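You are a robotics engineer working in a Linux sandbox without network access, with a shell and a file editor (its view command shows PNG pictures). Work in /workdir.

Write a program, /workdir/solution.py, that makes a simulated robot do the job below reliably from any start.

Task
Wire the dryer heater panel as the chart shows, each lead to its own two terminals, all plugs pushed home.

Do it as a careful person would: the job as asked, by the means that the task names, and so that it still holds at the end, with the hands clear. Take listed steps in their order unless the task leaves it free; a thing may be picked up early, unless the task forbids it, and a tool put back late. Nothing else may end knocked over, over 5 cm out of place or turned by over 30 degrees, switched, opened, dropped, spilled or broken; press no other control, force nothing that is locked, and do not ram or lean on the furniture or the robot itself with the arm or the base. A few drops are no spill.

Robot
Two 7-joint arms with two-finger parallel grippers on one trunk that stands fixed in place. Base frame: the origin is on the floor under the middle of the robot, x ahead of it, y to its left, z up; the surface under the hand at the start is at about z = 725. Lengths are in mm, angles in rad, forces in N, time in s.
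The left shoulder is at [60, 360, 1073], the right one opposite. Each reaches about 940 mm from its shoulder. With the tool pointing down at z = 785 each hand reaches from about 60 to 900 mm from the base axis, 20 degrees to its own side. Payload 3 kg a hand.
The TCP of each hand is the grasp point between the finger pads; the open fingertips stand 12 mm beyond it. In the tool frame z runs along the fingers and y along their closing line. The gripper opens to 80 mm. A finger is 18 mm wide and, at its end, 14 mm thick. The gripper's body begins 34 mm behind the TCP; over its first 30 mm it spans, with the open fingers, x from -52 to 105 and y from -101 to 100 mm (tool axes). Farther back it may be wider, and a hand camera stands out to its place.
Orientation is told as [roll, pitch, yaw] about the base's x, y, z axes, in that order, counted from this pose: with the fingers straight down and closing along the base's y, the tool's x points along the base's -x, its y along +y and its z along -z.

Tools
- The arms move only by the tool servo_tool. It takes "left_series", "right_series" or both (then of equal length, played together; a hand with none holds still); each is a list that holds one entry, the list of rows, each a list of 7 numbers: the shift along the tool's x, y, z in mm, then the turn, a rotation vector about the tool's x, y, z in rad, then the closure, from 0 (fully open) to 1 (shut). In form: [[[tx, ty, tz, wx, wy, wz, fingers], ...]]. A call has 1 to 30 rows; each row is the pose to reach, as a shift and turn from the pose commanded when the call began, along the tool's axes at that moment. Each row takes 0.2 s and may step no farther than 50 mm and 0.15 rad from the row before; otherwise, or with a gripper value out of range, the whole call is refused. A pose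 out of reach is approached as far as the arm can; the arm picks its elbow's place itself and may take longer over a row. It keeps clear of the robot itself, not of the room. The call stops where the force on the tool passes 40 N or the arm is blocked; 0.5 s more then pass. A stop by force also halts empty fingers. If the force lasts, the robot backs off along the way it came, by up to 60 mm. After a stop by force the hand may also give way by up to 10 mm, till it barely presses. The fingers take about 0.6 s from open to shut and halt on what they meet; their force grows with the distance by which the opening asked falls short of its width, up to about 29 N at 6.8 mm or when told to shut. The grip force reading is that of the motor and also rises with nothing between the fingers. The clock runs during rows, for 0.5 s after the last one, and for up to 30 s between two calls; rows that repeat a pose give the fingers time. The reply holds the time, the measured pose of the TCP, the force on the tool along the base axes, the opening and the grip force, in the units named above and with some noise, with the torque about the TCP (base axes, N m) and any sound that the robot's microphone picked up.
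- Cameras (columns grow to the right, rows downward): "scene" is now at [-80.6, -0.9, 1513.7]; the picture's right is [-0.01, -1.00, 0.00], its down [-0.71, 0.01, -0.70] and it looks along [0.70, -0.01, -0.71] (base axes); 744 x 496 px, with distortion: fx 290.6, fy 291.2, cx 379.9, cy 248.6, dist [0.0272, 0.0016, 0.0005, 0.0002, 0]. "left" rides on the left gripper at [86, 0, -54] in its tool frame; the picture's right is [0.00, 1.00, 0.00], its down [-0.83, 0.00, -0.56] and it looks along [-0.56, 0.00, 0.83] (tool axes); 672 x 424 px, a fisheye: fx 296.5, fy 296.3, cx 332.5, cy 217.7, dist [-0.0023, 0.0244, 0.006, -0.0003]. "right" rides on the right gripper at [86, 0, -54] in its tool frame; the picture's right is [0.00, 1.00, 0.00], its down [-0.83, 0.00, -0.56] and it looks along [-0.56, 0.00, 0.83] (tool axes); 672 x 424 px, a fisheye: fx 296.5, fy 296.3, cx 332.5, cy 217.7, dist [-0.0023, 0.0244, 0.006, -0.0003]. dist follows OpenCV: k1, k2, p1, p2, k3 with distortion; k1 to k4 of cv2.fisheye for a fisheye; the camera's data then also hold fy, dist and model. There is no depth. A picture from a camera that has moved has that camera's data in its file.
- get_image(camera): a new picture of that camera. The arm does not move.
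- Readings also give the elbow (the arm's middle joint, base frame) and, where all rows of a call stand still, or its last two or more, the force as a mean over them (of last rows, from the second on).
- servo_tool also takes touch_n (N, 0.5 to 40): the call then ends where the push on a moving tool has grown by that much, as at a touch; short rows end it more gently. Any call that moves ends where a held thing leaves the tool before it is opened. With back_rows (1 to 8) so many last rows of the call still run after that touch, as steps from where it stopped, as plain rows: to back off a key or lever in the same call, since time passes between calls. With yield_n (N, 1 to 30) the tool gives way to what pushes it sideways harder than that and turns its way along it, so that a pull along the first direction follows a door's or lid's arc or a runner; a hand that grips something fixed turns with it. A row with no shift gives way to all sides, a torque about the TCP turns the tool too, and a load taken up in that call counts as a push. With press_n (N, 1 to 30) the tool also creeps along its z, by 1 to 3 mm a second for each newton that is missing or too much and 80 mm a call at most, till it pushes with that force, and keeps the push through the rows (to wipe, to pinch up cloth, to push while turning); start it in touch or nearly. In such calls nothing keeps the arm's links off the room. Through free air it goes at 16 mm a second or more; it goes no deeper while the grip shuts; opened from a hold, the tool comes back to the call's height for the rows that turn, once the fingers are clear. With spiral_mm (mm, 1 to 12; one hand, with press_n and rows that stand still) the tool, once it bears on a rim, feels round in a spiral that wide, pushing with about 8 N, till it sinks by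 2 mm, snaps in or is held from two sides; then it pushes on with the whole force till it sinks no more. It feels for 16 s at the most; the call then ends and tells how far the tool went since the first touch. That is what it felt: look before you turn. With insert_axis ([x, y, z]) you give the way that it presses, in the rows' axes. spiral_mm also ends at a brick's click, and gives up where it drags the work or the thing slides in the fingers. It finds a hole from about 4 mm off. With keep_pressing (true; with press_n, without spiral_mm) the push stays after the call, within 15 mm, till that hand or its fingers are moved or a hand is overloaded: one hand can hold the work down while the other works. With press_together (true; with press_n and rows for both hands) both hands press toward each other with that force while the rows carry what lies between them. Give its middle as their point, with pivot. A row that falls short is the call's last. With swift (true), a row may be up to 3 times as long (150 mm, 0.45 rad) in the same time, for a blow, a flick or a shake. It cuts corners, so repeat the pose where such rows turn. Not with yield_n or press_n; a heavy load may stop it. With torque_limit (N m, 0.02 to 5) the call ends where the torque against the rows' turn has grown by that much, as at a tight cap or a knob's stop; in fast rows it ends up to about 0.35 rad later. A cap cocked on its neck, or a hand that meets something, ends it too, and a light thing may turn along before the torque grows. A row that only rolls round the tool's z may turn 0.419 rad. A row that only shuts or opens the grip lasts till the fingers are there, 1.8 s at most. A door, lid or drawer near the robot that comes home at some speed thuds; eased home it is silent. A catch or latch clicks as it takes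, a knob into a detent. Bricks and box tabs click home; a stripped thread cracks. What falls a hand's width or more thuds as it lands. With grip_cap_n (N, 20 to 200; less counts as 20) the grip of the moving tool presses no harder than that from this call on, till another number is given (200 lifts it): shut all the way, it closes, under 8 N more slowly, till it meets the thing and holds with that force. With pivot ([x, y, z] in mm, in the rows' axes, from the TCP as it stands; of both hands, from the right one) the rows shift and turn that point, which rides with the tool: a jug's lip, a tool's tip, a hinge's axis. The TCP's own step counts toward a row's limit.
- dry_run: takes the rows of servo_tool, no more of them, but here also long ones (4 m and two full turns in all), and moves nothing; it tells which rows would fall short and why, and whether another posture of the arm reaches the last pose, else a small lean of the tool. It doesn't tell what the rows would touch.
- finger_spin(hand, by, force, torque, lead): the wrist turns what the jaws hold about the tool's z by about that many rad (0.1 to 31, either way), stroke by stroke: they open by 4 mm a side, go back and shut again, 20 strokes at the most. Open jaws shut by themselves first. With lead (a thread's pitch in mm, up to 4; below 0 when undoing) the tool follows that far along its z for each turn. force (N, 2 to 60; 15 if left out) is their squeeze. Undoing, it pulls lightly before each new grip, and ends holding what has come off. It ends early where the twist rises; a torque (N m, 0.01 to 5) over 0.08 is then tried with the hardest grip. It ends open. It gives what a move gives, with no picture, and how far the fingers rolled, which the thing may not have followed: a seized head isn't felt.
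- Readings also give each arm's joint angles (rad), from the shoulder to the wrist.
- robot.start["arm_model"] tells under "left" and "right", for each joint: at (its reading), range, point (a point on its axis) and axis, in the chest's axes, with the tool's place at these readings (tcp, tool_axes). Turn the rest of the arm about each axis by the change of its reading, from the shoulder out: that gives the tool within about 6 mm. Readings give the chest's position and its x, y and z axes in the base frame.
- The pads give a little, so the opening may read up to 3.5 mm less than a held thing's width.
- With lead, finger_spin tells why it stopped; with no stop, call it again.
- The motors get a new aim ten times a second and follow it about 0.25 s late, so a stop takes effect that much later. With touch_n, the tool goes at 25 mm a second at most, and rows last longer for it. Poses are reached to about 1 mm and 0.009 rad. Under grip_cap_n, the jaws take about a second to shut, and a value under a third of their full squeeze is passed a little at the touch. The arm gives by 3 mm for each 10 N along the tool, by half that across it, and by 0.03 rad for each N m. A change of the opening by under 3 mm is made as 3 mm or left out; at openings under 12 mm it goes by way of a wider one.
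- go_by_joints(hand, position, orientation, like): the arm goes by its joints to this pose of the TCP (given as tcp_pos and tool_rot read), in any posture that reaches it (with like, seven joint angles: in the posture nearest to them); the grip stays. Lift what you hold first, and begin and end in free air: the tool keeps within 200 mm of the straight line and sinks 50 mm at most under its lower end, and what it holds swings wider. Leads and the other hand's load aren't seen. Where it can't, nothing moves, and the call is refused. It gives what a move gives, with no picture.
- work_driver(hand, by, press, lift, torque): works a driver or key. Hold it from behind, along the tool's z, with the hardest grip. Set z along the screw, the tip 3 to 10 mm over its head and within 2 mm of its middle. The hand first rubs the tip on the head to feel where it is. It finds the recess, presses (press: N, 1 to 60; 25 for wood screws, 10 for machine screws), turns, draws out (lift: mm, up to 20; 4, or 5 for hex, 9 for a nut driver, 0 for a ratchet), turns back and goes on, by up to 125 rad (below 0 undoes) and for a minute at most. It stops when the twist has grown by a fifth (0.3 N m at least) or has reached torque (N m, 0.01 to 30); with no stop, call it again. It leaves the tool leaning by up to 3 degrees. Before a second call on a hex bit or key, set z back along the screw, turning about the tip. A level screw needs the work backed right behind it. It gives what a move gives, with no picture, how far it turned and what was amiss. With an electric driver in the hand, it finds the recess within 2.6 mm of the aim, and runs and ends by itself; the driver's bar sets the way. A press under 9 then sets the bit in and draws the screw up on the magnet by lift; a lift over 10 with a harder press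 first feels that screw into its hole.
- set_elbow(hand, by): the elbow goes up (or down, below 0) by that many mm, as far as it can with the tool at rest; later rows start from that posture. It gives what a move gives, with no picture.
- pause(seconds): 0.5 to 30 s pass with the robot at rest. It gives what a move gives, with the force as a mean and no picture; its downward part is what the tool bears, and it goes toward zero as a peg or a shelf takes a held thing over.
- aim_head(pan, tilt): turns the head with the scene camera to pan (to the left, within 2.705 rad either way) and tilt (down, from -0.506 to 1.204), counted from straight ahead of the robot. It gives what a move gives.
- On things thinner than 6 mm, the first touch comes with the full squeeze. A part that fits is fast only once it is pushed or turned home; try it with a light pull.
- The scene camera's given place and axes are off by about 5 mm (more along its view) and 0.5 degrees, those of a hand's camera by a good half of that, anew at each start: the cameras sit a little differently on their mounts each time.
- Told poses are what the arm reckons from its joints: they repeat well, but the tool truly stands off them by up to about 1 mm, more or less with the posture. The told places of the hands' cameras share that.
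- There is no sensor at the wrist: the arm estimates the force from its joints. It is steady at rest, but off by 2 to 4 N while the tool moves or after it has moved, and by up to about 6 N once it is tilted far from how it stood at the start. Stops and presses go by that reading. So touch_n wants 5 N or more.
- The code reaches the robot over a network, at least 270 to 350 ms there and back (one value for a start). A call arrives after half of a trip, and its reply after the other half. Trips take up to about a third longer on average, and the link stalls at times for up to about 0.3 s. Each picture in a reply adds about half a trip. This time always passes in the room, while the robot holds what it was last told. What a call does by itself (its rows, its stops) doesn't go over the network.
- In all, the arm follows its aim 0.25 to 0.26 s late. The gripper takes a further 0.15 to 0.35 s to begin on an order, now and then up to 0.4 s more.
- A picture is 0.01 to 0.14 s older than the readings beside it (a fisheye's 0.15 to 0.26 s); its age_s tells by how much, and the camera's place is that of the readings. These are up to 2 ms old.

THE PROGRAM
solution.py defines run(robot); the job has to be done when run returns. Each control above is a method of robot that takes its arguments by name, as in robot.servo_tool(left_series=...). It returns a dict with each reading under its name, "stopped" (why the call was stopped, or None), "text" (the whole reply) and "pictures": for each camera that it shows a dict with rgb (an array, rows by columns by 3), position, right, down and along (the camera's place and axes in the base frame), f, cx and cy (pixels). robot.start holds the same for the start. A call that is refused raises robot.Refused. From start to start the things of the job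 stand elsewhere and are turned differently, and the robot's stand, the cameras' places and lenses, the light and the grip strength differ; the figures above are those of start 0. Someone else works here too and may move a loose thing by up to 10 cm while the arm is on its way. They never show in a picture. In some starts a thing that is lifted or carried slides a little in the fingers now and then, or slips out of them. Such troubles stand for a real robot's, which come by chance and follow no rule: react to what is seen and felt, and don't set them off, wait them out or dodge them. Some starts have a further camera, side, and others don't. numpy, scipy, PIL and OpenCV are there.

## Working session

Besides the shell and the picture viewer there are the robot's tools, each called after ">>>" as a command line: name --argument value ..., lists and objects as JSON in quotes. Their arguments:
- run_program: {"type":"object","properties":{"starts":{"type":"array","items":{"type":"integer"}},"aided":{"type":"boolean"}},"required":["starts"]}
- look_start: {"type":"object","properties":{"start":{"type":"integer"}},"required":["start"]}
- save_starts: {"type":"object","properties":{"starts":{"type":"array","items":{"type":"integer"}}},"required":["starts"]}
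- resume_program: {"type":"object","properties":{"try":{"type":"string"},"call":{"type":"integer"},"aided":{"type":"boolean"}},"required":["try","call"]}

Start 0 reads:
t: 0.0
left_tcp_pos: [632.9, 202.8, 1004.4]
left_tool_rot: [0.0, 0.0, 0.0]
left_contact_force: [0.0, 0.0, 0.0]
left_wrist_torque: [0.0, 0.0, 0.0]
left_finger_gap: 80.0
left_gripper_force: 0.1
left_joint angles: [0.159, 0.206, 0.113, 1.981, -0.028, 0.956, 0.286]
left_elbow: [200.9, 328.1, 1366.1]
right_tcp_pos: [529.5, -212.5, 985.4]
right_tool_rot: [0.0, 0.0, 0.0]
right_contact_force: [0.0, 0.0, 0.0]
right_wrist_torque: [0.0, 0.0, 0.0]
right_finger_gap: 80.0
right_gripper_force: 0.0
right_joint angles: [0.225, -0.051, 0.079, 2.368, 0.005, 0.824, 0.3]
right_elbow: [123.0, -338.9, 1392.9]
chest position: [-0.0, -0.0, 1073.2]
chest axes: [[1.0, -0.0002, 0.0], [0.0002, 1.0, 0.0], [0.0, 0.0, 1.0]]
head pan, tilt: [-0.01, 0.796]
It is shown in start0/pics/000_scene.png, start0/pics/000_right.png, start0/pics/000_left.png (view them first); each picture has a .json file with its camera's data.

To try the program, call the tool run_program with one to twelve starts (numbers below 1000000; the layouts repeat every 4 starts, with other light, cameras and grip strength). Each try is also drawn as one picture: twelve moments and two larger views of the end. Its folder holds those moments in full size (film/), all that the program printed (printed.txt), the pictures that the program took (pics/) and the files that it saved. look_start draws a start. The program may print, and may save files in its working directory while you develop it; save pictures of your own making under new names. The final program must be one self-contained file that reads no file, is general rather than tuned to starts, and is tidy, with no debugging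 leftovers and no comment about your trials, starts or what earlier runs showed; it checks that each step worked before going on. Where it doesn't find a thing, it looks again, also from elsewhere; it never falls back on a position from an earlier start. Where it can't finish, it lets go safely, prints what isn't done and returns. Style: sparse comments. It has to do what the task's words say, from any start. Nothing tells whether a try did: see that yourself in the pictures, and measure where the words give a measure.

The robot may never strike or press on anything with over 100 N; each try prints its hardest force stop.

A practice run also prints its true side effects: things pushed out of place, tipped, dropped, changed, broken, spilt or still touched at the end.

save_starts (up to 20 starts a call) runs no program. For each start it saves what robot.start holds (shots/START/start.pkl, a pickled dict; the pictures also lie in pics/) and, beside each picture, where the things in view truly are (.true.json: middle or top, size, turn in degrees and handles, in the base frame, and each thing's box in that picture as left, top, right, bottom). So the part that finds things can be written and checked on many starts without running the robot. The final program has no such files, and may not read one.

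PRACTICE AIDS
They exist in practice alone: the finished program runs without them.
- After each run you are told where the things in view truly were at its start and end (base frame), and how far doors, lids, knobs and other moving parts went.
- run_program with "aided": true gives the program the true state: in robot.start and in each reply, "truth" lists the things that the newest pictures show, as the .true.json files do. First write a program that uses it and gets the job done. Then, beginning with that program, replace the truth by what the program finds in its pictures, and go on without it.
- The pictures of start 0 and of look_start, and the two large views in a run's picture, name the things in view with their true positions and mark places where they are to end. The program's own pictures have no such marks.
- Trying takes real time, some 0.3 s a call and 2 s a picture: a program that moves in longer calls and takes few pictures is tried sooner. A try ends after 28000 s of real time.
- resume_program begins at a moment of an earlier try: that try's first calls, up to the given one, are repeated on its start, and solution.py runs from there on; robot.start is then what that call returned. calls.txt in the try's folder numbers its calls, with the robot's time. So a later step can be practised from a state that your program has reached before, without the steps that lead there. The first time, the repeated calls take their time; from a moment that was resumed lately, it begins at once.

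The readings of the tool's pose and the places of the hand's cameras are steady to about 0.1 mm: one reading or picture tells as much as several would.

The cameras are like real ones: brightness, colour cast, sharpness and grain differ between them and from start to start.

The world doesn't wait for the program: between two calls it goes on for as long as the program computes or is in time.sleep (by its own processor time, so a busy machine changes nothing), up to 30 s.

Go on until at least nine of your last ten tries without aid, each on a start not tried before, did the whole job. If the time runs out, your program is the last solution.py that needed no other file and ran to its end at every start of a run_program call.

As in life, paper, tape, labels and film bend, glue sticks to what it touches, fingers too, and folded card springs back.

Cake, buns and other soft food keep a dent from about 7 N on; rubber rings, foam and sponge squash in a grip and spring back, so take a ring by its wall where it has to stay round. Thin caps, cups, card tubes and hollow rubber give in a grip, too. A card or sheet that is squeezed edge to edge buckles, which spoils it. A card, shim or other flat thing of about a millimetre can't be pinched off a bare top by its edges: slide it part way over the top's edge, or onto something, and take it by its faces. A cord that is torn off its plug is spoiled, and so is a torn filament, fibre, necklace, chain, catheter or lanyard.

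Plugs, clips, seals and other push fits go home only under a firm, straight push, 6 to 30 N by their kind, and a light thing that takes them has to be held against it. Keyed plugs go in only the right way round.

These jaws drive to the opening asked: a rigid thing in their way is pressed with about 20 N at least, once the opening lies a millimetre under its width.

```bash
cd /workdir; ls -laR . | head -50; cat start0/pics/*.json; nproc; python3 -V; pip list 2>/dev/null | head -60
```

```text
.:
total 16
drwxr-xr-x  4 agent agent 4096 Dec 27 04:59 .
drwxr-xr-x 22 root  root  4096 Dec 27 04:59 ..
drwxr-xr-x  2 agent agent 4096 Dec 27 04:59 pics
drwxr-xr-x  3 agent agent 4096 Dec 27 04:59 start0

./pics:
total 8
drwxr-xr-x 2 agent agent 4096 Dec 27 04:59 .
drwxr-xr-x 4 agent agent 4096 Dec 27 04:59 ..

./start0:
total 12
drwxr-xr-x 3 agent agent 4096 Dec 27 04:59 .
drwxr-xr-x 4 agent agent 4096 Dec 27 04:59 ..
drwxr-xr-x 2 agent agent 4096 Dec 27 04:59 pics

./start0/pics:
total 1312
drwxr-xr-x 2 agent agent   4096 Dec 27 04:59 .
drwxr-xr-x 3 agent agent   4096 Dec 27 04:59 ..
-rw-r--r-- 1 agent agent    268 Jan  1  1970 000_left.json
-rw-r--r-- 1 agent agent 423991 Jan  1  1970 000_left.png
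-rw-r--r-- 1 agent agent    271 Jan  1  1970 000_right.json
-rw-r--r-- 1 agent agent 379529 Jan  1  1970 000_right.png
-rw-r--r-- 1 agent agent    267 Jan  1  1970 000_scene.json
-rw-r--r-- 1 agent agent 513011 Jan  1  1970 000_scene.png
{"position": [546.5, 202.6, 1059.2], "right": [0.0017, 1.0, -0.0], "down": [0.8273, -0.0014, 0.5616], "along": [0.5616, -0.0011, -0.8273], "f": 296.5, "cx": 332.5, "cy": 217.7, "fy": 296.3, "dist": [-0.0023, 0.0244, 0.006, -0.0003], "model": "fisheye", "age_s": 0.203}{"position": [442.5, -212.5, 1039.8], "right": [0.0015, 1.0, -0.0004], "down": [0.8273, -0.001, 0.5618], "along": [0.5618, -0.0012, -0.8273], "f": 296.5, "cx": 332.5, "cy": 217.7, "fy": 296.3, "dist": [-0.0023, 0.0244, 0.006, -0.0003], "model": "fisheye", "age_s": 0.241}{"position": [-80.6, -0.9, 1513.7], "right": [-0.0103, -0.9999, 0.0], "down": [-0.7141, 0.0073, -0.7], "along": [0.7, -0.0072, -0.7141], "f": 290.6, "cx": 379.9, "cy": 248.6, "fy": 291.2, "dist": [0.0272, 0.0016, 0.0005, 0.0002, 0], "model": "radial", "age_s": 0.104}2
Python 3.13.15
```

View /workdir/start0/pics/000_scene.png

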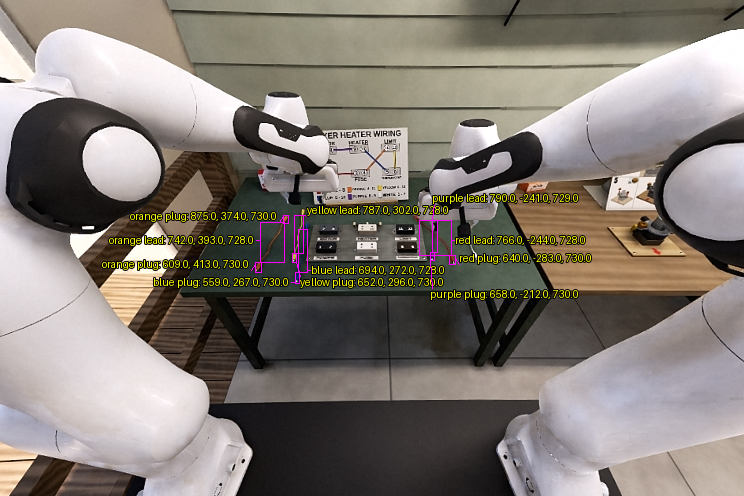

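View /workdir/start0/pics/000_left.png

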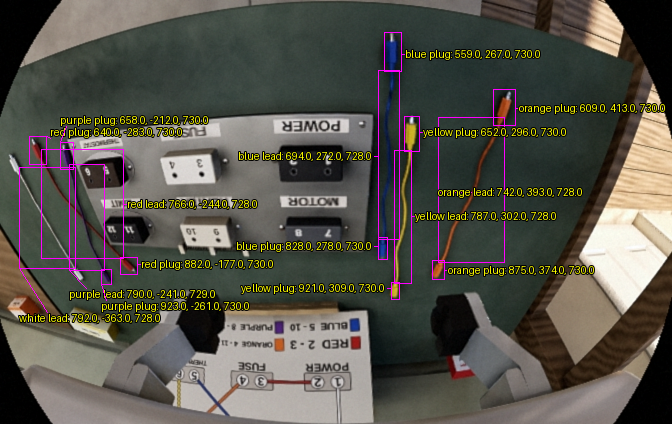

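View /workdir/start0/pics/000_right.png

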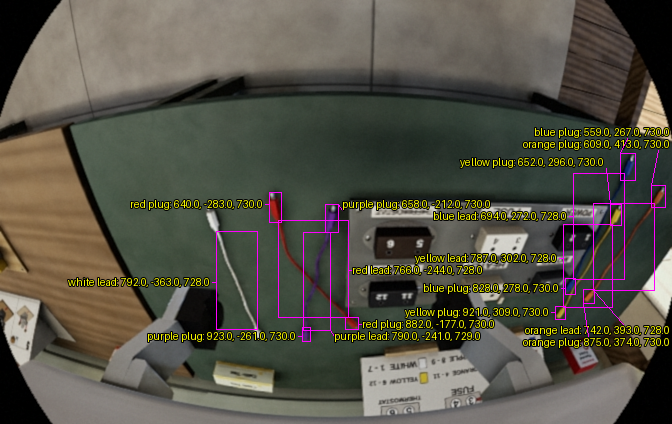

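>>> save_starts --starts '[0,1,2,3,4,5,6,7,8,9,10,11,12,13,14,15,16,17,18,19]'

```text
shots/0: start.pkl, pics/000_scene.true.json, pics/000_right.true.json, pics/000_left.true.json
shots/1: start.pkl, pics/000_scene.true.json, pics/000_right.true.json, pics/000_left.true.json
shots/2: start.pkl, pics/000_scene.true.json, pics/000_right.true.json, pics/000_left.true.json
shots/3: start.pkl, pics/000_scene.true.json, pics/000_right.true.json, pics/000_left.true.json
shots/4: start.pkl, pics/000_scene.true.json, pics/000_right.true.json, pics/000_left.true.json, pics/000_side.true.json
shots/5: start.pkl, pics/000_scene.true.json, pics/000_right.true.json, pics/000_left.true.json, pics/000_side.true.json
shots/6: start.pkl, pics/000_scene.true.json, pics/000_right.true.json, pics/000_left.true.json
shots/7: start.pkl, pics/000_scene.true.json, pics/000_right.true.json, pics/000_left.true.json, pics/000_side.true.json
shots/8: start.pkl, pics/000_scene.true.json, pics/000_right.true.json, pics/000_left.true.json
shots/9: start.pkl, pics/000_scene.true.json, pics/000_right.true.json, pics/000_left.true.json
shots/10: start.pkl, pics/000_scene.true.json, pics/000_right.true.json, pics/000_left.true.json, pics/000_side.true.json
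shots/11: start.pkl, pics/000_scene.true.json, pics/000_right.true.json, pics/000_left.true.json, pics/000_side.true.json
shots/12: start.pkl, pics/000_scene.true.json, pics/000_right.true.json, pics/000_left.true.json
shots/13: start.pkl, pics/000_scene.true.json, pics/000_right.true.json, pics/000_left.true.json
shots/14: start.pkl, pics/000_scene.true.json, pics/000_right.true.json, pics/000_left.true.json, pics/000_side.true.json
shots/15: start.pkl, pics/000_scene.true.json, pics/000_right.true.json, pics/000_left.true.json
shots/16: start.pkl, pics/000_scene.true.json, pics/000_right.true.json, pics/000_left.true.json
shots/17: start.pkl, pics/000_scene.true.json, pics/000_right.true.json, pics/000_left.true.json
shots/18: start.pkl, pics/000_scene.true.json, pics/000_right.true.json, pics/000_left.true.json, pics/000_side.true.json
shots/19: start.pkl, pics/000_scene.true.json, pics/000_right.true.json, pics/000_left.true.json, pics/000_side.true.json
```

>>> look_start --start 1

```text
t: 0.0
left_tcp_pos: [477.4, 203.6, 1038.3]
left_tool_rot: [0.0, 0.0, 0.0]
left_contact_force: [0.0, 0.0, 0.0]
left_wrist_torque: [0.0, 0.0, 0.0]
left_finger_gap: 80.0
left_gripper_force: 0.1
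left_joint angles: [0.225, -0.269, 0.129, 2.452, 0.042, 0.956, 0.326]
left_elbow: [52.9, 351.0, 1399.0]
right_tcp_pos: [581.2, -219.1, 1012.2]
right_tool_rot: [0.0, 0.0, 0.0]
right_contact_force: [0.0, 0.0, 0.0]
right_wrist_torque: [0.0, 0.0, 0.0]
right_finger_gap: 80.0
right_gripper_force: 0.1
right_joint angles: [0.178, 0.044, 0.087, 2.175, -0.003, 0.923, 0.269]
right_elbow: [153.0, -336.0, 1384.9]
chest position: [0.3, -0.0, 1073.2]
chest axes: [[1.0, -0.0002, 0.0], [0.0002, 1.0, 0.0], [0.0, 0.0, 1.0]]
head pan, tilt: [0.026, 0.782]
pictures: runs/002_start1/pics/000_scene.png, runs/002_start1/pics/000_right.png, runs/002_start1/pics/000_left.png
```

```bash
cd /workdir; mkdir -p dev; cat > dev/mont.py <<'E'
import sys,pickle,numpy as np,cv2
def load(i): return pickle.load(open(f'/workdir/shots/{i}/start.pkl','rb'))
E
python3 - <<'E'
import sys; sys.path.insert(0,'dev')
from mont import *
ims=[]
for i in range(4):
    d=load(i); im=d['pictures']['scene']['rgb'][100:310,230:530]
    ims.append(cv2.resize(im,None,fx=3,fy=3,interpolation=cv2.INTER_CUBIC))
cv2.imwrite('dev/a.png',np.vstack([np.hstack(ims[:2]),np.hstack(ims[2:])])[:,:,::-1])
ims=[]
for i in range(4):
    d=load(i)
    ims.append(np.hstack([d['pictures'][c]['rgb'] for c in ('right','left')]))
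cv2.imwrite('dev/b.png',np.vstack(ims)[:,:,::-1])
E
```

```text
(no output)
```

View /workdir/dev/a.png

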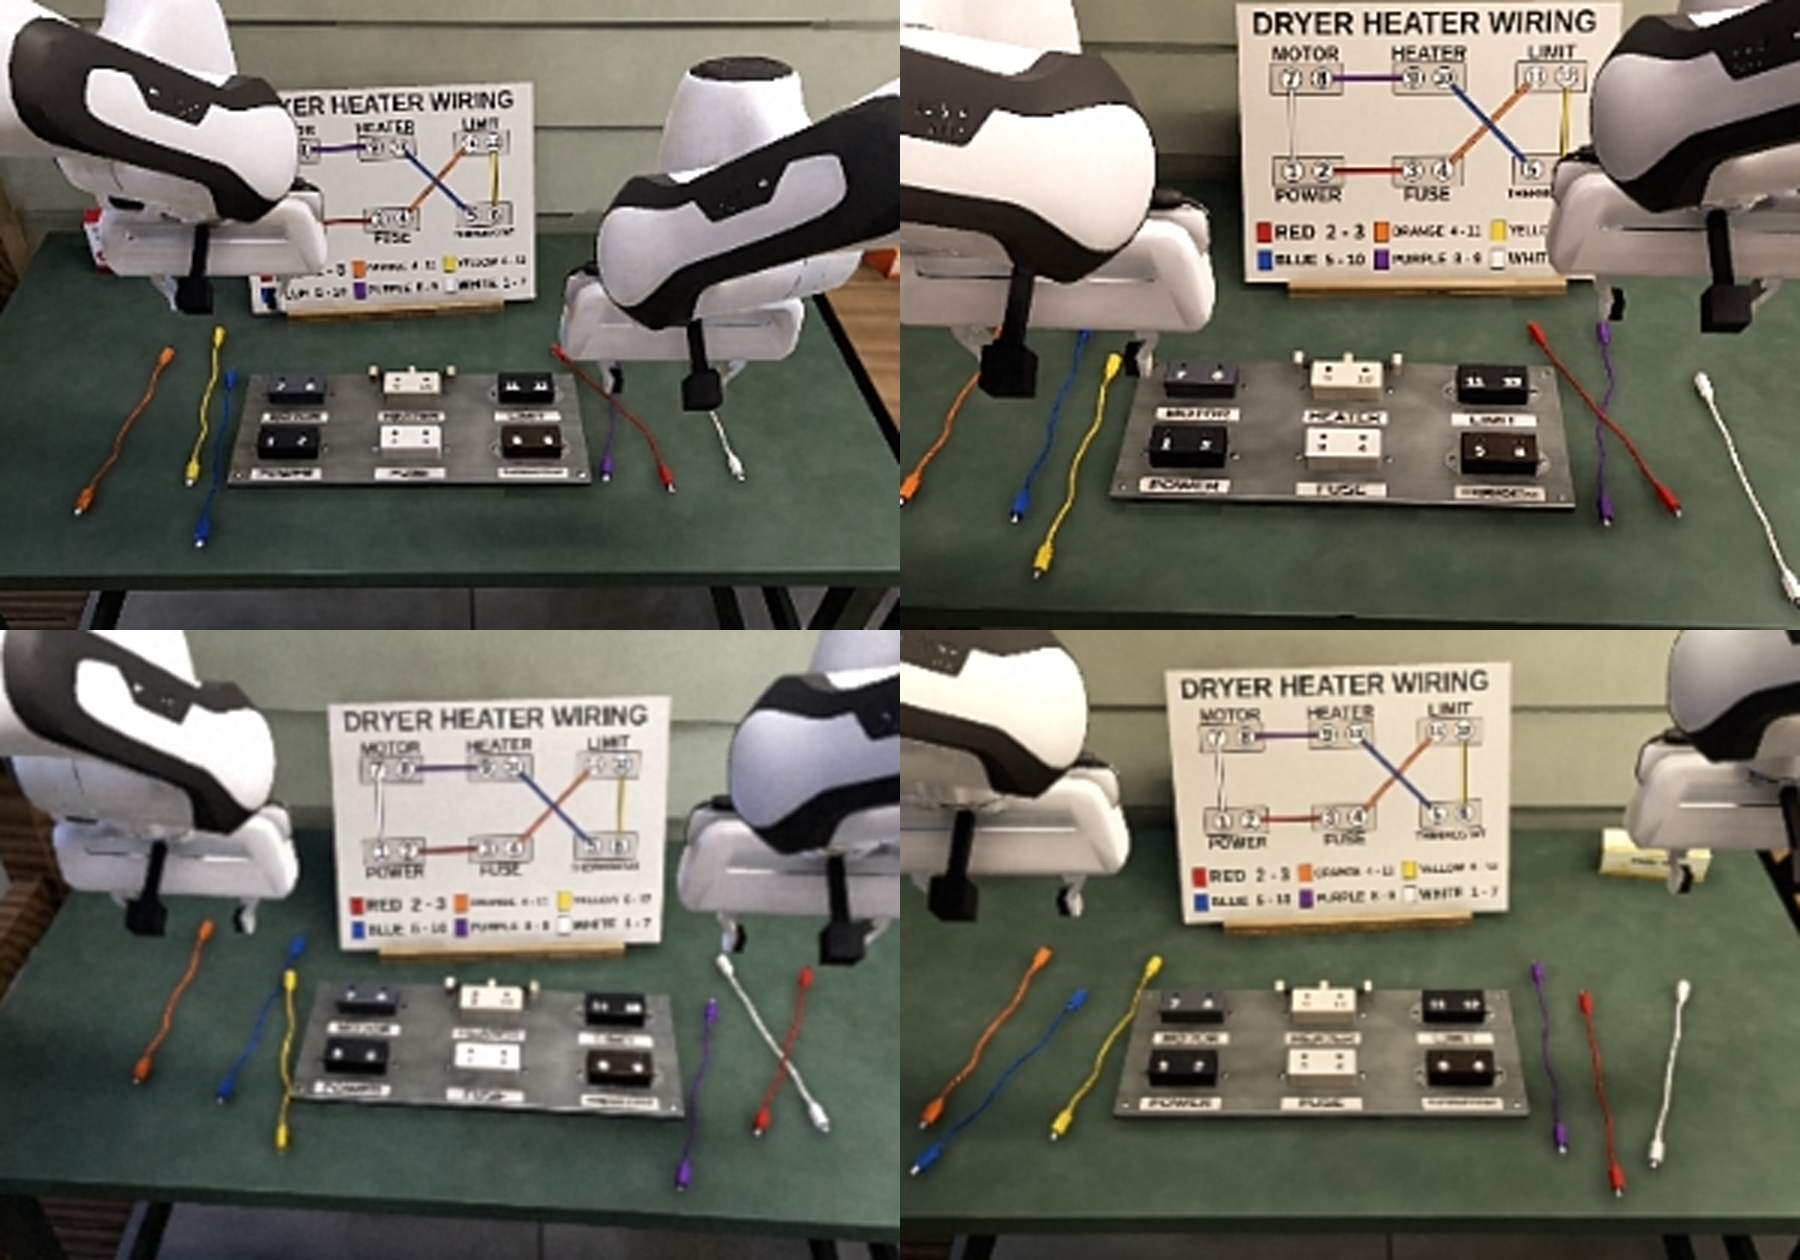

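View /workdir/dev/b.png

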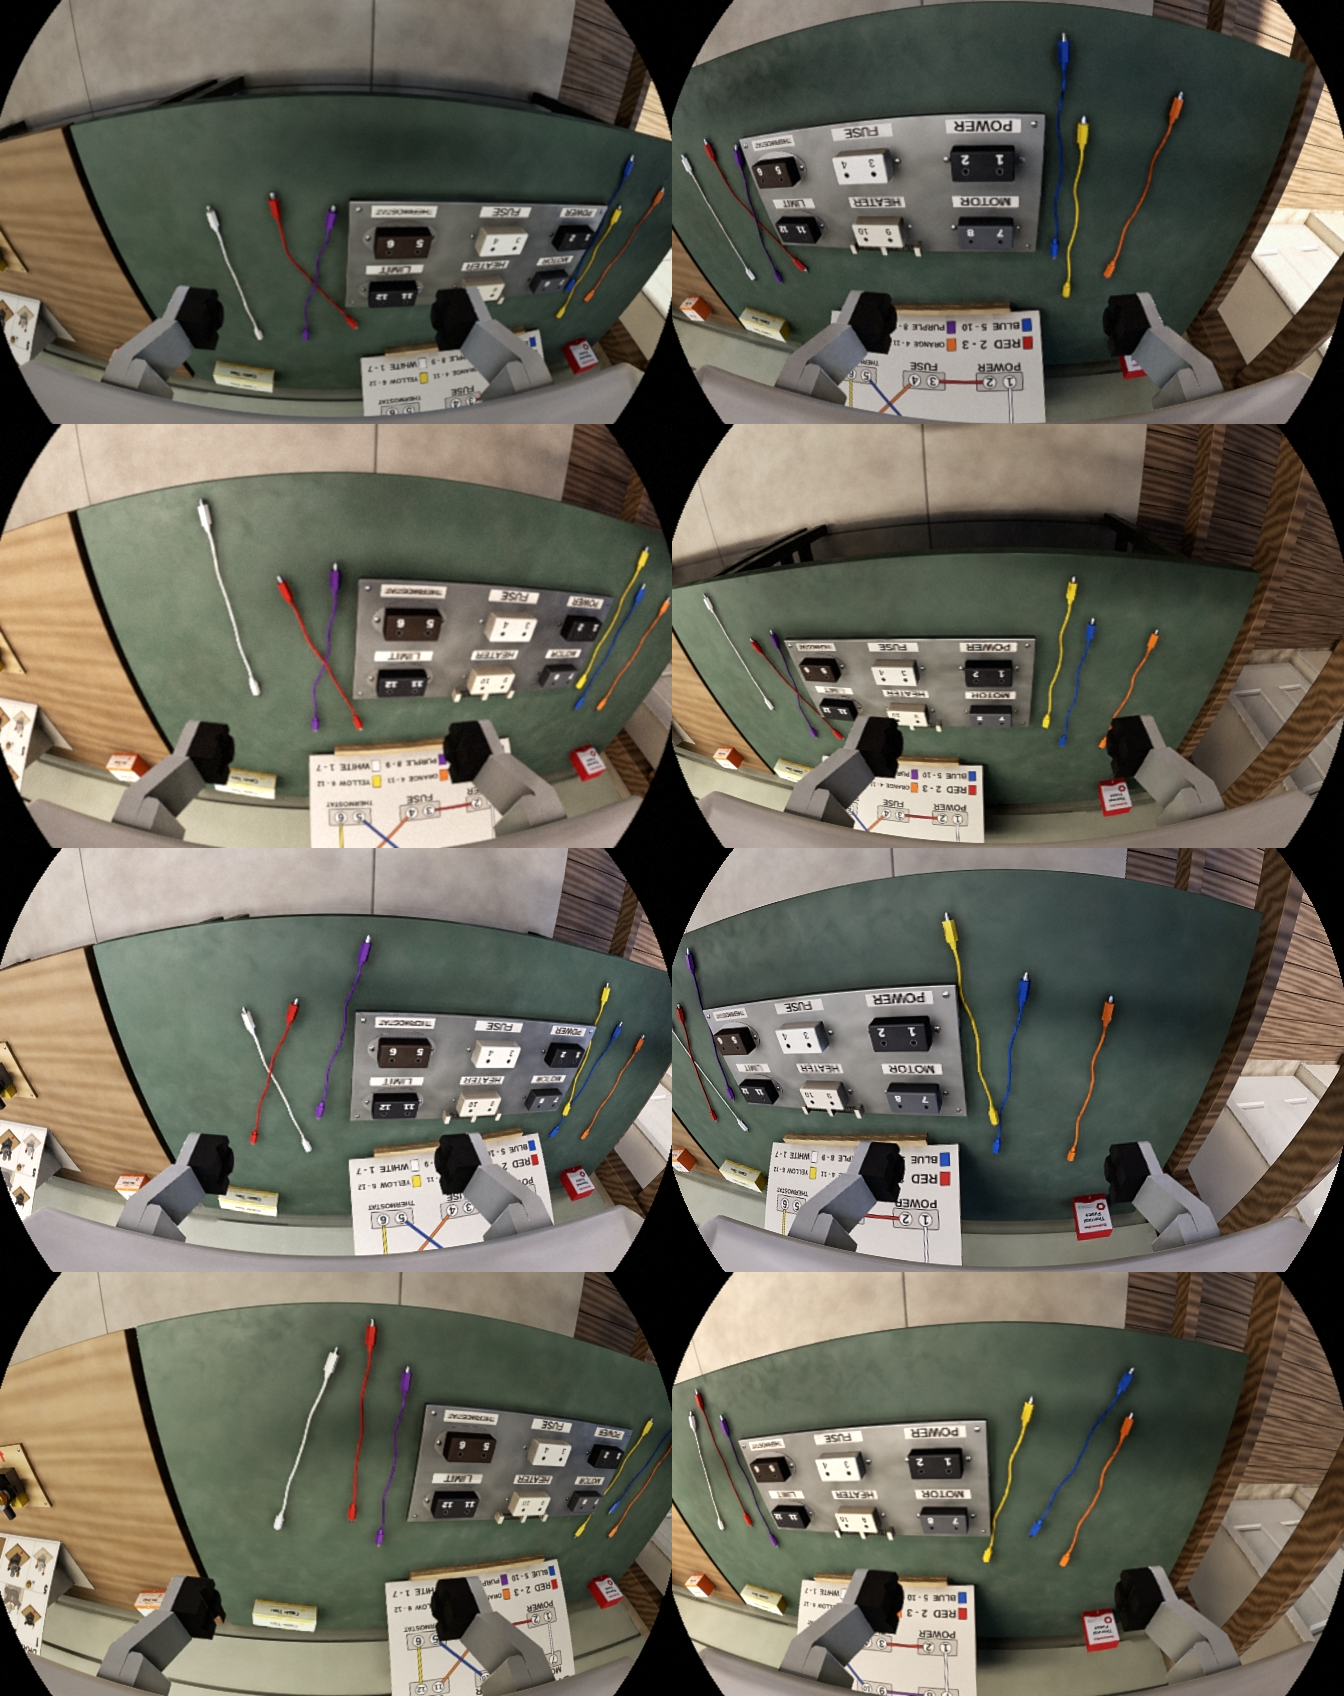

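```bash
cd /workdir; python3 - <<'E'
import sys,json; sys.path.insert(0,'dev')
from mont import *
ims=[]
for i in range(4,20):
    d=load(i); im=d['pictures']['scene']['rgb'][80:310,230:530]
    ims.append(cv2.resize(im,None,fx=1.6,fy=1.6,interpolation=cv2.INTER_CUBIC))
cv2.imwrite('dev/a.png',np.vstack([np.hstack(ims[k:k+4]) for k in range(0,16,4)])[:,:,::-1])
for i in range(20):
    T={}
    for c in ('scene','left','right'):
        for t in json.load(open(f'shots/{i}/pics/000_{c}.true.json'))['things']:
            T[(t['name'],tuple(t['centre']))]=t
    d=load(i)
    print(i,d['left_tcp_pos'],d['right_tcp_pos'],d['pictures']['scene']['position'],list(d['pictures']))
    if i<9:
      print('   ',[(k[0].split()[0],k[1][0],k[1][1],k[1][2],t.get('yaw')) for k,t in sorted(T.items()) if 'lead' not in k[0]])
print(set(k[0] for k in T))
E
```

```text
0 [632.9, 202.8, 1004.4] [529.5, -212.5, 985.4] [-8.0600e+01 -9.0000e-01  1.5137e+03] ['scene', 'right', 'left']
    [('blue', 559.0, 267.0, 730.0, -170.0), ('blue', 828.0, 278.0, 730.0, 177.0), ('orange', 609.0, 413.0, 730.0, 178.0), ('orange', 875.0, 374.0, 730.0, 164.0), ('purple', 658.0, -212.0, 730.0, 160.0), ('purple', 923.0, -261.0, 730.0, -174.0), ('red', 640.0, -283.0, 730.0, -173.0), ('red', 882.0, -177.0, 730.0, -150.0), ('yellow', 652.0, 296.0, 730.0, -171.0), ('yellow', 921.0, 309.0, 730.0, 176.0)]
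1 [477.4, 203.6, 1038.3] [581.2, -219.1, 1012.2] [ -80.     2.2 1514.8] ['scene', 'right', 'left']
    [('blue', 619.0, 333.0, 730.0, -175.0), ('blue', 889.0, 323.0, 730.0, 172.0), ('orange', 636.0, 444.0, 730.0, -180.0), ('orange', 904.0, 416.0, 730.0, 167.0), ('purple', 632.0, -218.0, 730.0, -171.0), ('purple', 898.0, -251.0, 730.0, 172.0), ('red', 646.0, -280.0, 730.0, -166.0), ('red', 895.0, -177.0, 730.0, -156.0), ('yellow', 554.0, 296.0, 730.0, -177.0), ('yellow', 823.0, 283.0, 730.0, 170.0)]
2 [613.6, 303.1, 992.4] [555.9, -220.2, 1035.2] [ -81.3    5.5 1512.8] ['scene', 'right', 'left']
    [('blue', 638.0, 325.0, 730.0, -180.0), ('blue', 906.0, 292.0, 730.0, 167.0), ('orange', 662.0, 429.0, 730.0, -175.0), ('orange', 932.0, 421.0, 730.0, 171.0), ('purple', 548.0, -180.0, 730.0, 173.0), ('purple', 811.0, -241.0, 730.0, 160.0), ('red', 631.0, -273.0, 730.0, 160.0), ('red', 883.0, -367.0, 730.0, 164.0), ('yellow', 570.0, 246.0, 730.0, -165.0), ('yellow', 836.0, 288.0, 730.0, -178.0)]
3 [580.0, 273.5, 1043.3] [604.3, -316.2, 1049.4] [-8.0700e+01 -6.0000e-01  1.5136e+03] ['scene', 'right', 'left']
    [('blue', 572.0, 431.0, 730.0, 164.0), ('blue', 819.0, 323.0, 730.0, 151.0), ('orange', 635.0, 443.0, 730.0, 173.0), ('orange', 898.0, 383.0, 730.0, 160.0), ('purple', 601.0, -219.0, 730.0, -176.0), ('purple', 870.0, -232.0, 730.0, 170.0), ('red', 545.0, -266.0, 730.0, -177.0), ('red', 814.0, -281.0, 730.0, 172.0), ('yellow', 620.0, 303.0, 730.0, 173.0), ('yellow', 882.0, 241.0, 730.0, 159.0)]
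4 [554.4, 240.6, 976.9] [559.6, -308.5, 1076.8] [ -78.7    6.7 1517.6] ['scene', 'right', 'left', 'side']
    [('blue', 559.0, 267.0, 730.0, -170.0), ('blue', 828.0, 278.0, 730.0, 177.0), ('orange', 609.0, 413.0, 730.0, 178.0), ('orange', 875.0, 375.0, 730.0, 164.0), ('purple', 658.0, -212.0, 730.0, 160.0), ('purple', 923.0, -261.0, 730.0, -174.0), ('red', 640.0, -283.0, 730.0, -173.0), ('red', 883.0, -176.0, 730.0, -150.0), ('yellow', 652.0, 296.0, 730.0, -171.0), ('yellow', 921.0, 310.0, 730.0, 176.0)]
5 [530.2, 210.9, 1037.8] [536.9, -204.4, 1060.5] [  960.5 -3721.3  2285.7] ['scene', 'right', 'left', 'side']
    [('blue', 619.0, 333.0, 730.0, -175.0), ('blue', 889.0, 323.0, 730.0, 172.0), ('orange', 636.0, 444.0, 730.0, -180.0), ('orange', 904.0, 416.0, 730.0, 167.0), ('purple', 632.0, -218.0, 730.0, -171.0), ('purple', 898.0, -251.0, 730.0, 172.0), ('red', 646.0, -280.0, 730.0, -166.0), ('red', 895.0, -177.0, 730.0, -156.0), ('yellow', 554.0, 296.0, 730.0, -177.0), ('yellow', 823.0, 283.0, 730.0, 170.0)]
6 [505.7, 181.8, 991.6] [588.9, -220.9, 984.5] [-8.0200e+01  6.0000e-01  1.5145e+03] ['scene', 'right', 'left']
    [('blue', 638.0, 325.0, 730.0, -180.0), ('blue', 906.0, 292.0, 730.0, 167.0), ('orange', 662.0, 429.0, 730.0, -175.0), ('orange', 932.0, 421.0, 730.0, 171.0), ('purple', 548.0, -180.0, 730.0, 173.0), ('purple', 811.0, -241.0, 730.0, 160.0), ('red', 631.0, -273.0, 730.0, 160.0), ('red', 883.0, -367.0, 730.0, 164.0), ('yellow', 570.0, 246.0, 730.0, -165.0), ('yellow', 836.0, 288.0, 730.0, -178.0)]
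7 [547.1, 238.8, 977.7] [610.0, -341.8, 992.3] [ -80.8    3.1 1513.5] ['scene', 'right', 'left', 'side']
    [('blue', 572.0, 431.0, 730.0, 164.0), ('blue', 819.0, 323.0, 730.0, 151.0), ('orange', 635.0, 443.0, 730.0, 173.0), ('orange', 898.0, 383.0, 730.0, 160.0), ('purple', 601.0, -219.0, 730.0, -176.0), ('purple', 870.0, -232.0, 730.0, 170.0), ('red', 545.0, -266.0, 730.0, -177.0), ('red', 814.0, -281.0, 730.0, 172.0), ('yellow', 620.0, 303.0, 730.0, 173.0), ('yellow', 882.0, 241.0, 730.0, 159.0)]
8 [530.9, 154.9, 987.7] [528.9, -183.4, 1046.8] [ -80.1    1.9 1514.8] ['scene', 'right', 'left']
    [('blue', 559.0, 267.0, 730.0, -170.0), ('blue', 828.0, 278.0, 730.0, 177.0), ('orange', 609.0, 413.0, 730.0, 178.0), ('orange', 875.0, 374.0, 730.0, 164.0), ('purple', 658.0, -212.0, 730.0, 160.0), ('purple', 923.0, -261.0, 730.0, -174.0), ('red', 640.0, -283.0, 730.0, -173.0), ('red', 882.0, -177.0, 730.0, -150.0), ('yellow', 652.0, 296.0, 730.0, -171.0), ('yellow', 921.0, 309.0, 730.0, 176.0)]
9 [614.0, 299.9, 1081.4] [565.5, -246.0, 1008.8] [-8.0700e+01  4.0000e-01  1.5136e+03] ['scene', 'right', 'left']
10 [516.6, 239.5, 1004.5] [585.8, -200.6, 1006.9] [ -80.2    5.3 1514.7] ['scene', 'right', 'left', 'side']
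11 [581.4, 167.6, 1035.7] [510.1, -212.3, 1016.2] [ -80.4    3.9 1514.4] ['scene', 'right', 'left', 'side']
12 [492.2, 183.7, 986.4] [528.9, -300.2, 1039.8] [-7.9500e+01  1.4000e+00  1.5157e+03] ['scene', 'right', 'left']
13 [600.2, 288.5, 1075.7] [557.8, -209.1, 1031.0] [ -81.1    6.8 1513.4] ['scene', 'right', 'left']
14 [649.4, 242.8, 997.9] [504.6, -202.2, 1015.4] [ -81.2    3.8 1513. ] ['scene', 'right', 'left', 'side']
15 [574.4, 268.4, 1022.8] [509.2, -293.5, 1032.3] [ -80.1    6.7 1515. ] ['scene', 'right', 'left']
16 [473.9, 220.5, 989.5] [585.5, -211.8, 1026.2] [ -80.2    8.8 1515.3] ['scene', 'right', 'left']
17 [483.7, 240.3, 1014.6] [606.6, -286.3, 1076.5] [ -82.1   -2.4 1511.5] ['scene', 'right', 'left']
18 [585.2, 203.0, 1077.8] [486.1, -278.0, 1016.8] [ -804.1 -4182.3  2252. ] ['scene', 'right', 'left', 'side']
19 [622.1, 184.5, 1053.5] [532.4, -230.2, 1005.7] [ -80.5    3.5 1514.1] ['scene', 'right', 'left', 'side']
{'white lead', 'orange plug', 'purple lead', 'orange lead', 'yellow plug', 'red lead', 'red plug', 'purple plug', 'blue lead', 'blue plug', 'yellow lead'}
```

View /workdir/dev/a.png

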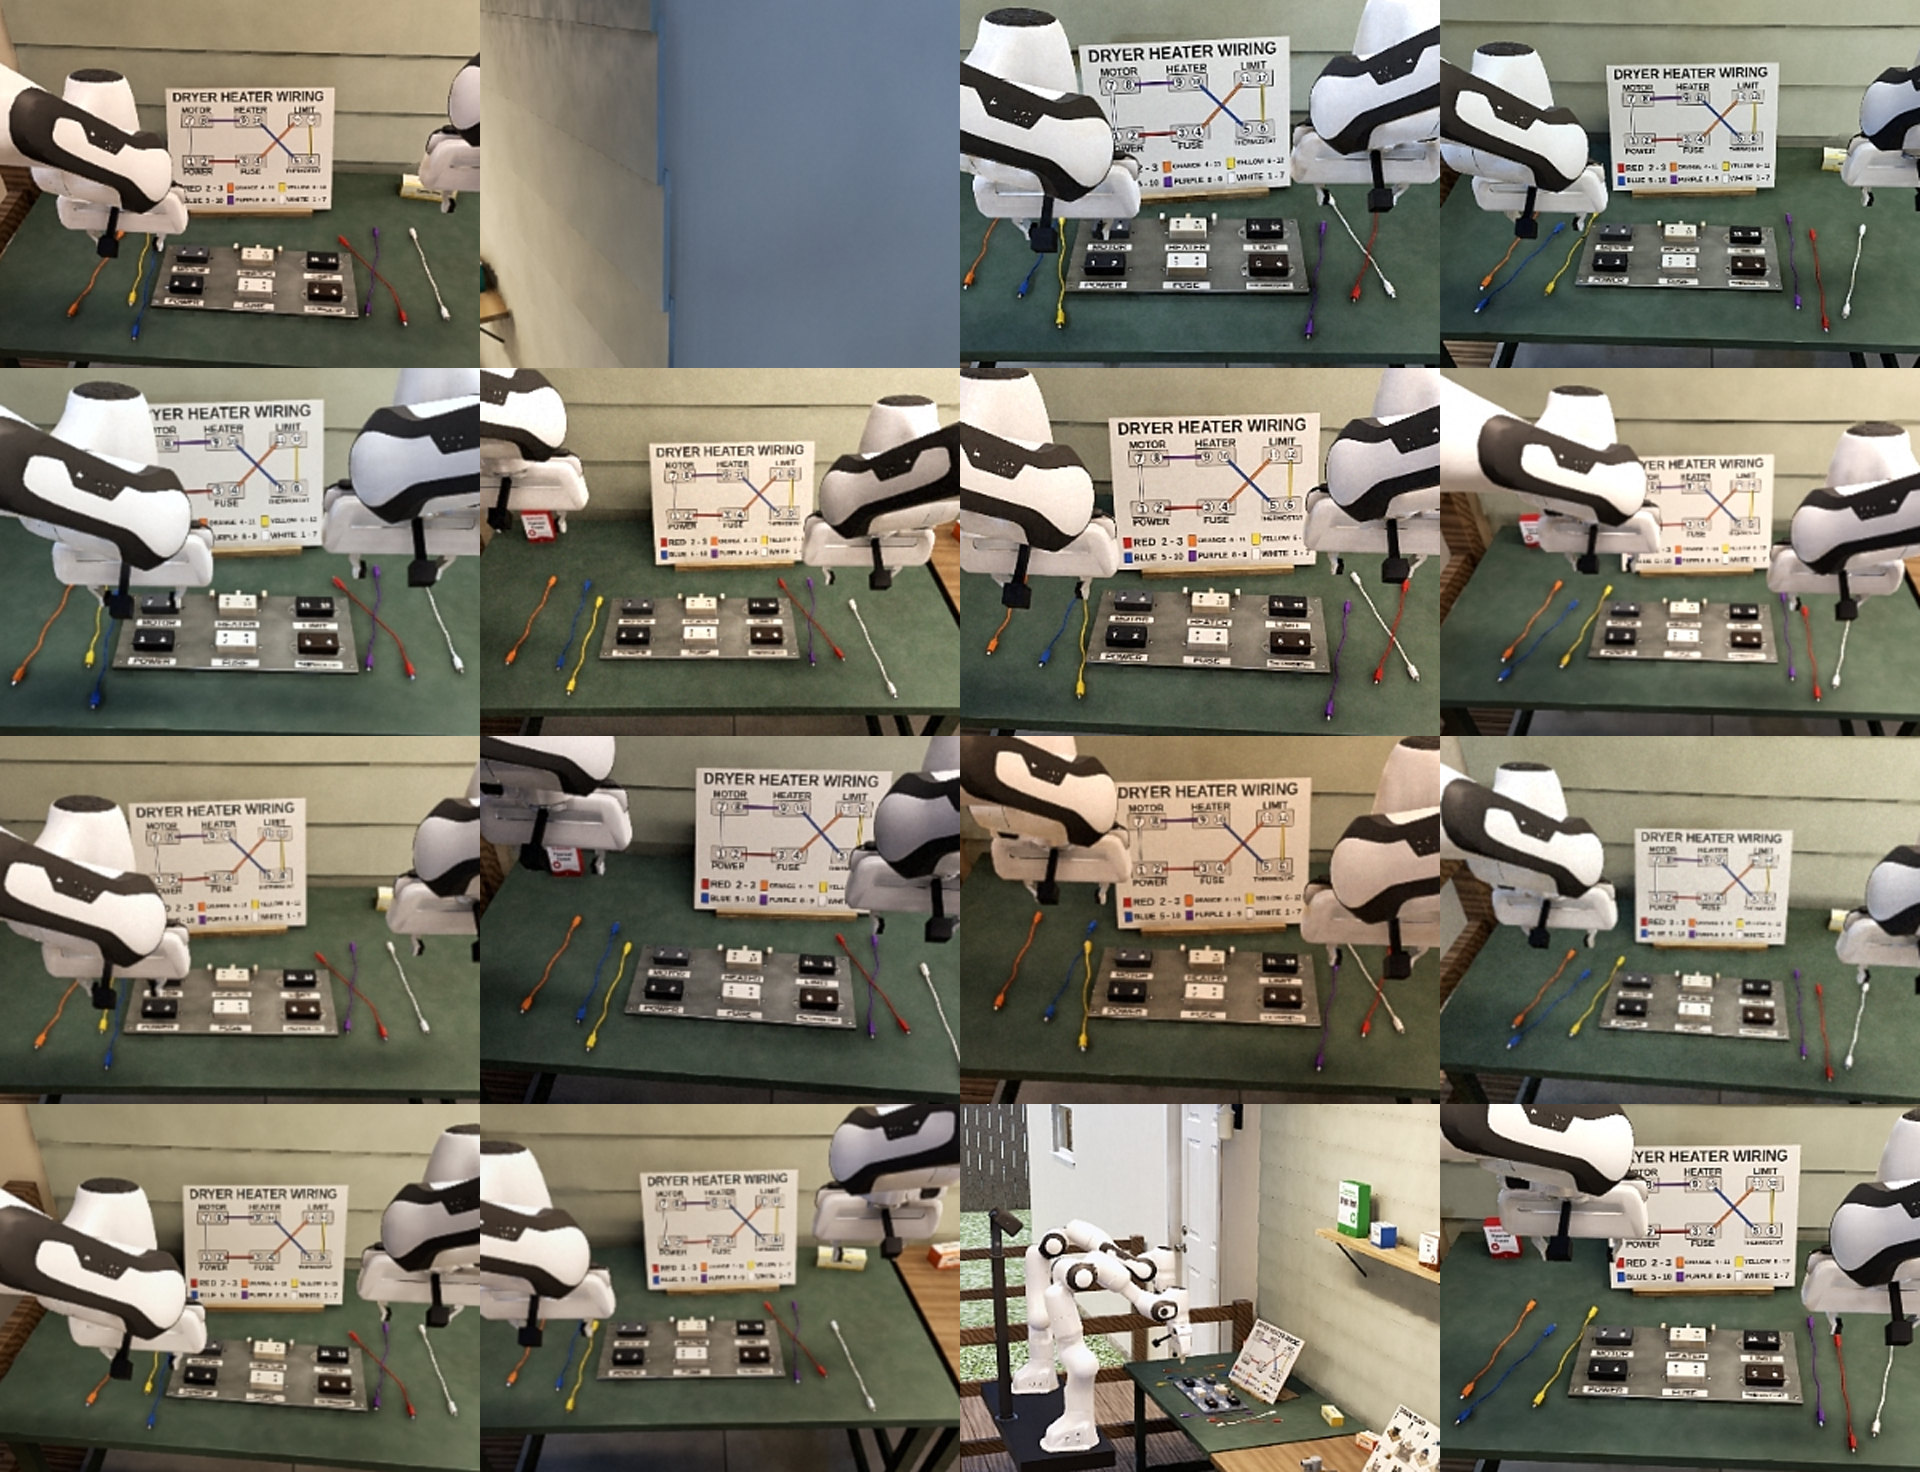

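View /workdir/shots/4/pics/000_side.png

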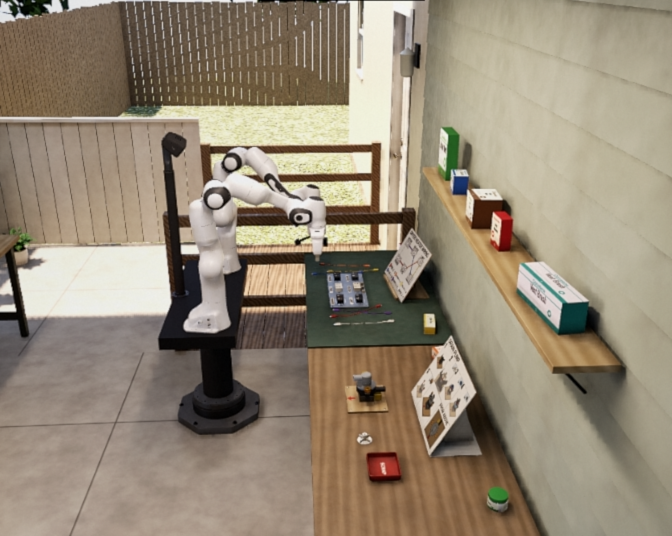

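```bash
cd /workdir; cat > dev/base.py <<'E'
import numpy as np, cv2, pickle, time
from scipy.spatial.transform import Rotation as Rot
R0=np.diag([-1.,1,-1])
def unit(v):
    v=np.asarray(v,float); return v/np.linalg.norm(v)
def rpy2R(r): return Rot.from_euler('xyz',r).as_matrix()@R0
def R2rpy(R): return Rot.from_matrix(R@R0.T).as_euler('xyz')
def rot(axis,a): return Rot.from_rotvec(unit(axis)*a).as_matrix()
def frame(z,x):
    z=unit(z); x=unit(np.asarray(x,float)-z*np.dot(x,z)); return np.c_[x,np.cross(z,x),z]
CAM=np.array([86.,0,-54]); CAMR=np.c_[[0,1,0],unit([-.8273,0,-.5617]),unit([-.5617,0,.8273])]
def look_pose(pos,target,up):
    along=unit(np.asarray(target,float)-pos)
    down=-np.asarray(up,float); down=unit(down-along*np.dot(down,along))
    Rc=np.c_[np.cross(down,along),down,along]
    R=Rc@CAMR.T
    return np.asarray(pos,float)-R@CAM,R
class Bot:
    def __init__(s,robot):
        s.r=robot; s.last=robot.start; s.grip={h:1-min(80,robot.start[h+'_finger_gap'])/80 for h in('left','right')}; s.n=0
        for h in s.grip:
            if s.grip[h]>.8: s.grip[h]=1
    def call(s,name,**k):
        o=getattr(s.r,name)(**k)
        if 'left_tcp_pos' in o: s.last=o
        return o
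    def pose(s,h): return np.array(s.last[h+'_tcp_pos']),rpy2R(s.last[h+'_tool_rot'])
    def move(s,h,p=None,R=None,grip=None,step=40,turn=.12,**k):
        for it in range(6):
            p0,Rr=s.pose(h)
            if p is None:p=p0
            if R is None:R=Rr
            if grip is not None: s.grip[h]=grip
            d=Rr.T@(np.asarray(p,float)-p0); w=Rot.from_matrix(Rr.T@R).as_rotvec()
            n=int(max(1,np.ceil(np.linalg.norm(d)/step),np.ceil(np.linalg.norm(w)/turn)))
            rows=[[*map(float,d*i/n),*map(float,w*i/n),float(s.grip[h])] for i in range(1,min(n,30)+1)]
            o=s.call('servo_tool',**{h+'_series':[rows]},**k)
            if o['stopped']: print('STOP',o['stopped']); break
            if n<=30: break
        return o
    def joints(s,h,p,R,like=None):
        k={} if like is None else {'like':[float(a) for a in like]}
        return s.call('go_by_joints',hand=h,position=[float(a) for a in p],orientation=[float(a) for a in R2rpy(R)],**k)
    def pic(s,c,name):
        o=s.call('get_image',camera=c)
        pickle.dump(o,open(f'{name}.pkl','wb'))
        return o
E
cat > dev/e1.py <<'E'
def run(robot):
    b=Bot(robot); t0=time.time()
    def rep(tag,o): print('==',tag,round(time.time()-t0,1),list(o.get('pictures',{})),'\n',o['text'])
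    o=b.move('left',[600,300,900],R0); rep('move',o)
    o=b.pic('left','a0'); rep('pic',o); print(list(o))
    o=b.move('left',[600,267,770],R0); b.pic('left','a1')
    o=b.move('left',[600,267,900],R0)
    o=b.move('left',[760,150,850],R0); b.pic('left','a2')
    o=b.move('left',[760,20,850],R0); b.pic('left','a3')
    R=rot([0,1,0],.5)@R0
    o=b.move('left',[760,20,900],R); rep('tilt',o); b.pic('left','a4')
    o=b.move('left',[600,300,1000],R0)
    o=b.move('right',[600,-120,950],R0)
    p,R=look_pose(np.array([600,130,960.]),[600,-120,990],[0,0,1])
    print(p,R2rpy(R))
    try:
        o=b.joints('left',p,R); rep('look',o)
    except robot.Refused as e: print('refused',e)
    b.pic('left','g0')
    b.move('right',grip=1); b.pic('left','g1')
    b.move('right',R=rot([0,0,1],-np.pi/2)@R0); b.pic('left','g2')
    b.move('right',grip=0); b.pic('left','g3')
    b.pic('scene','s0')
    rep('end',b.last)
E
cat dev/base.py dev/e1.py > solution.py
```

```text
(no output)
```

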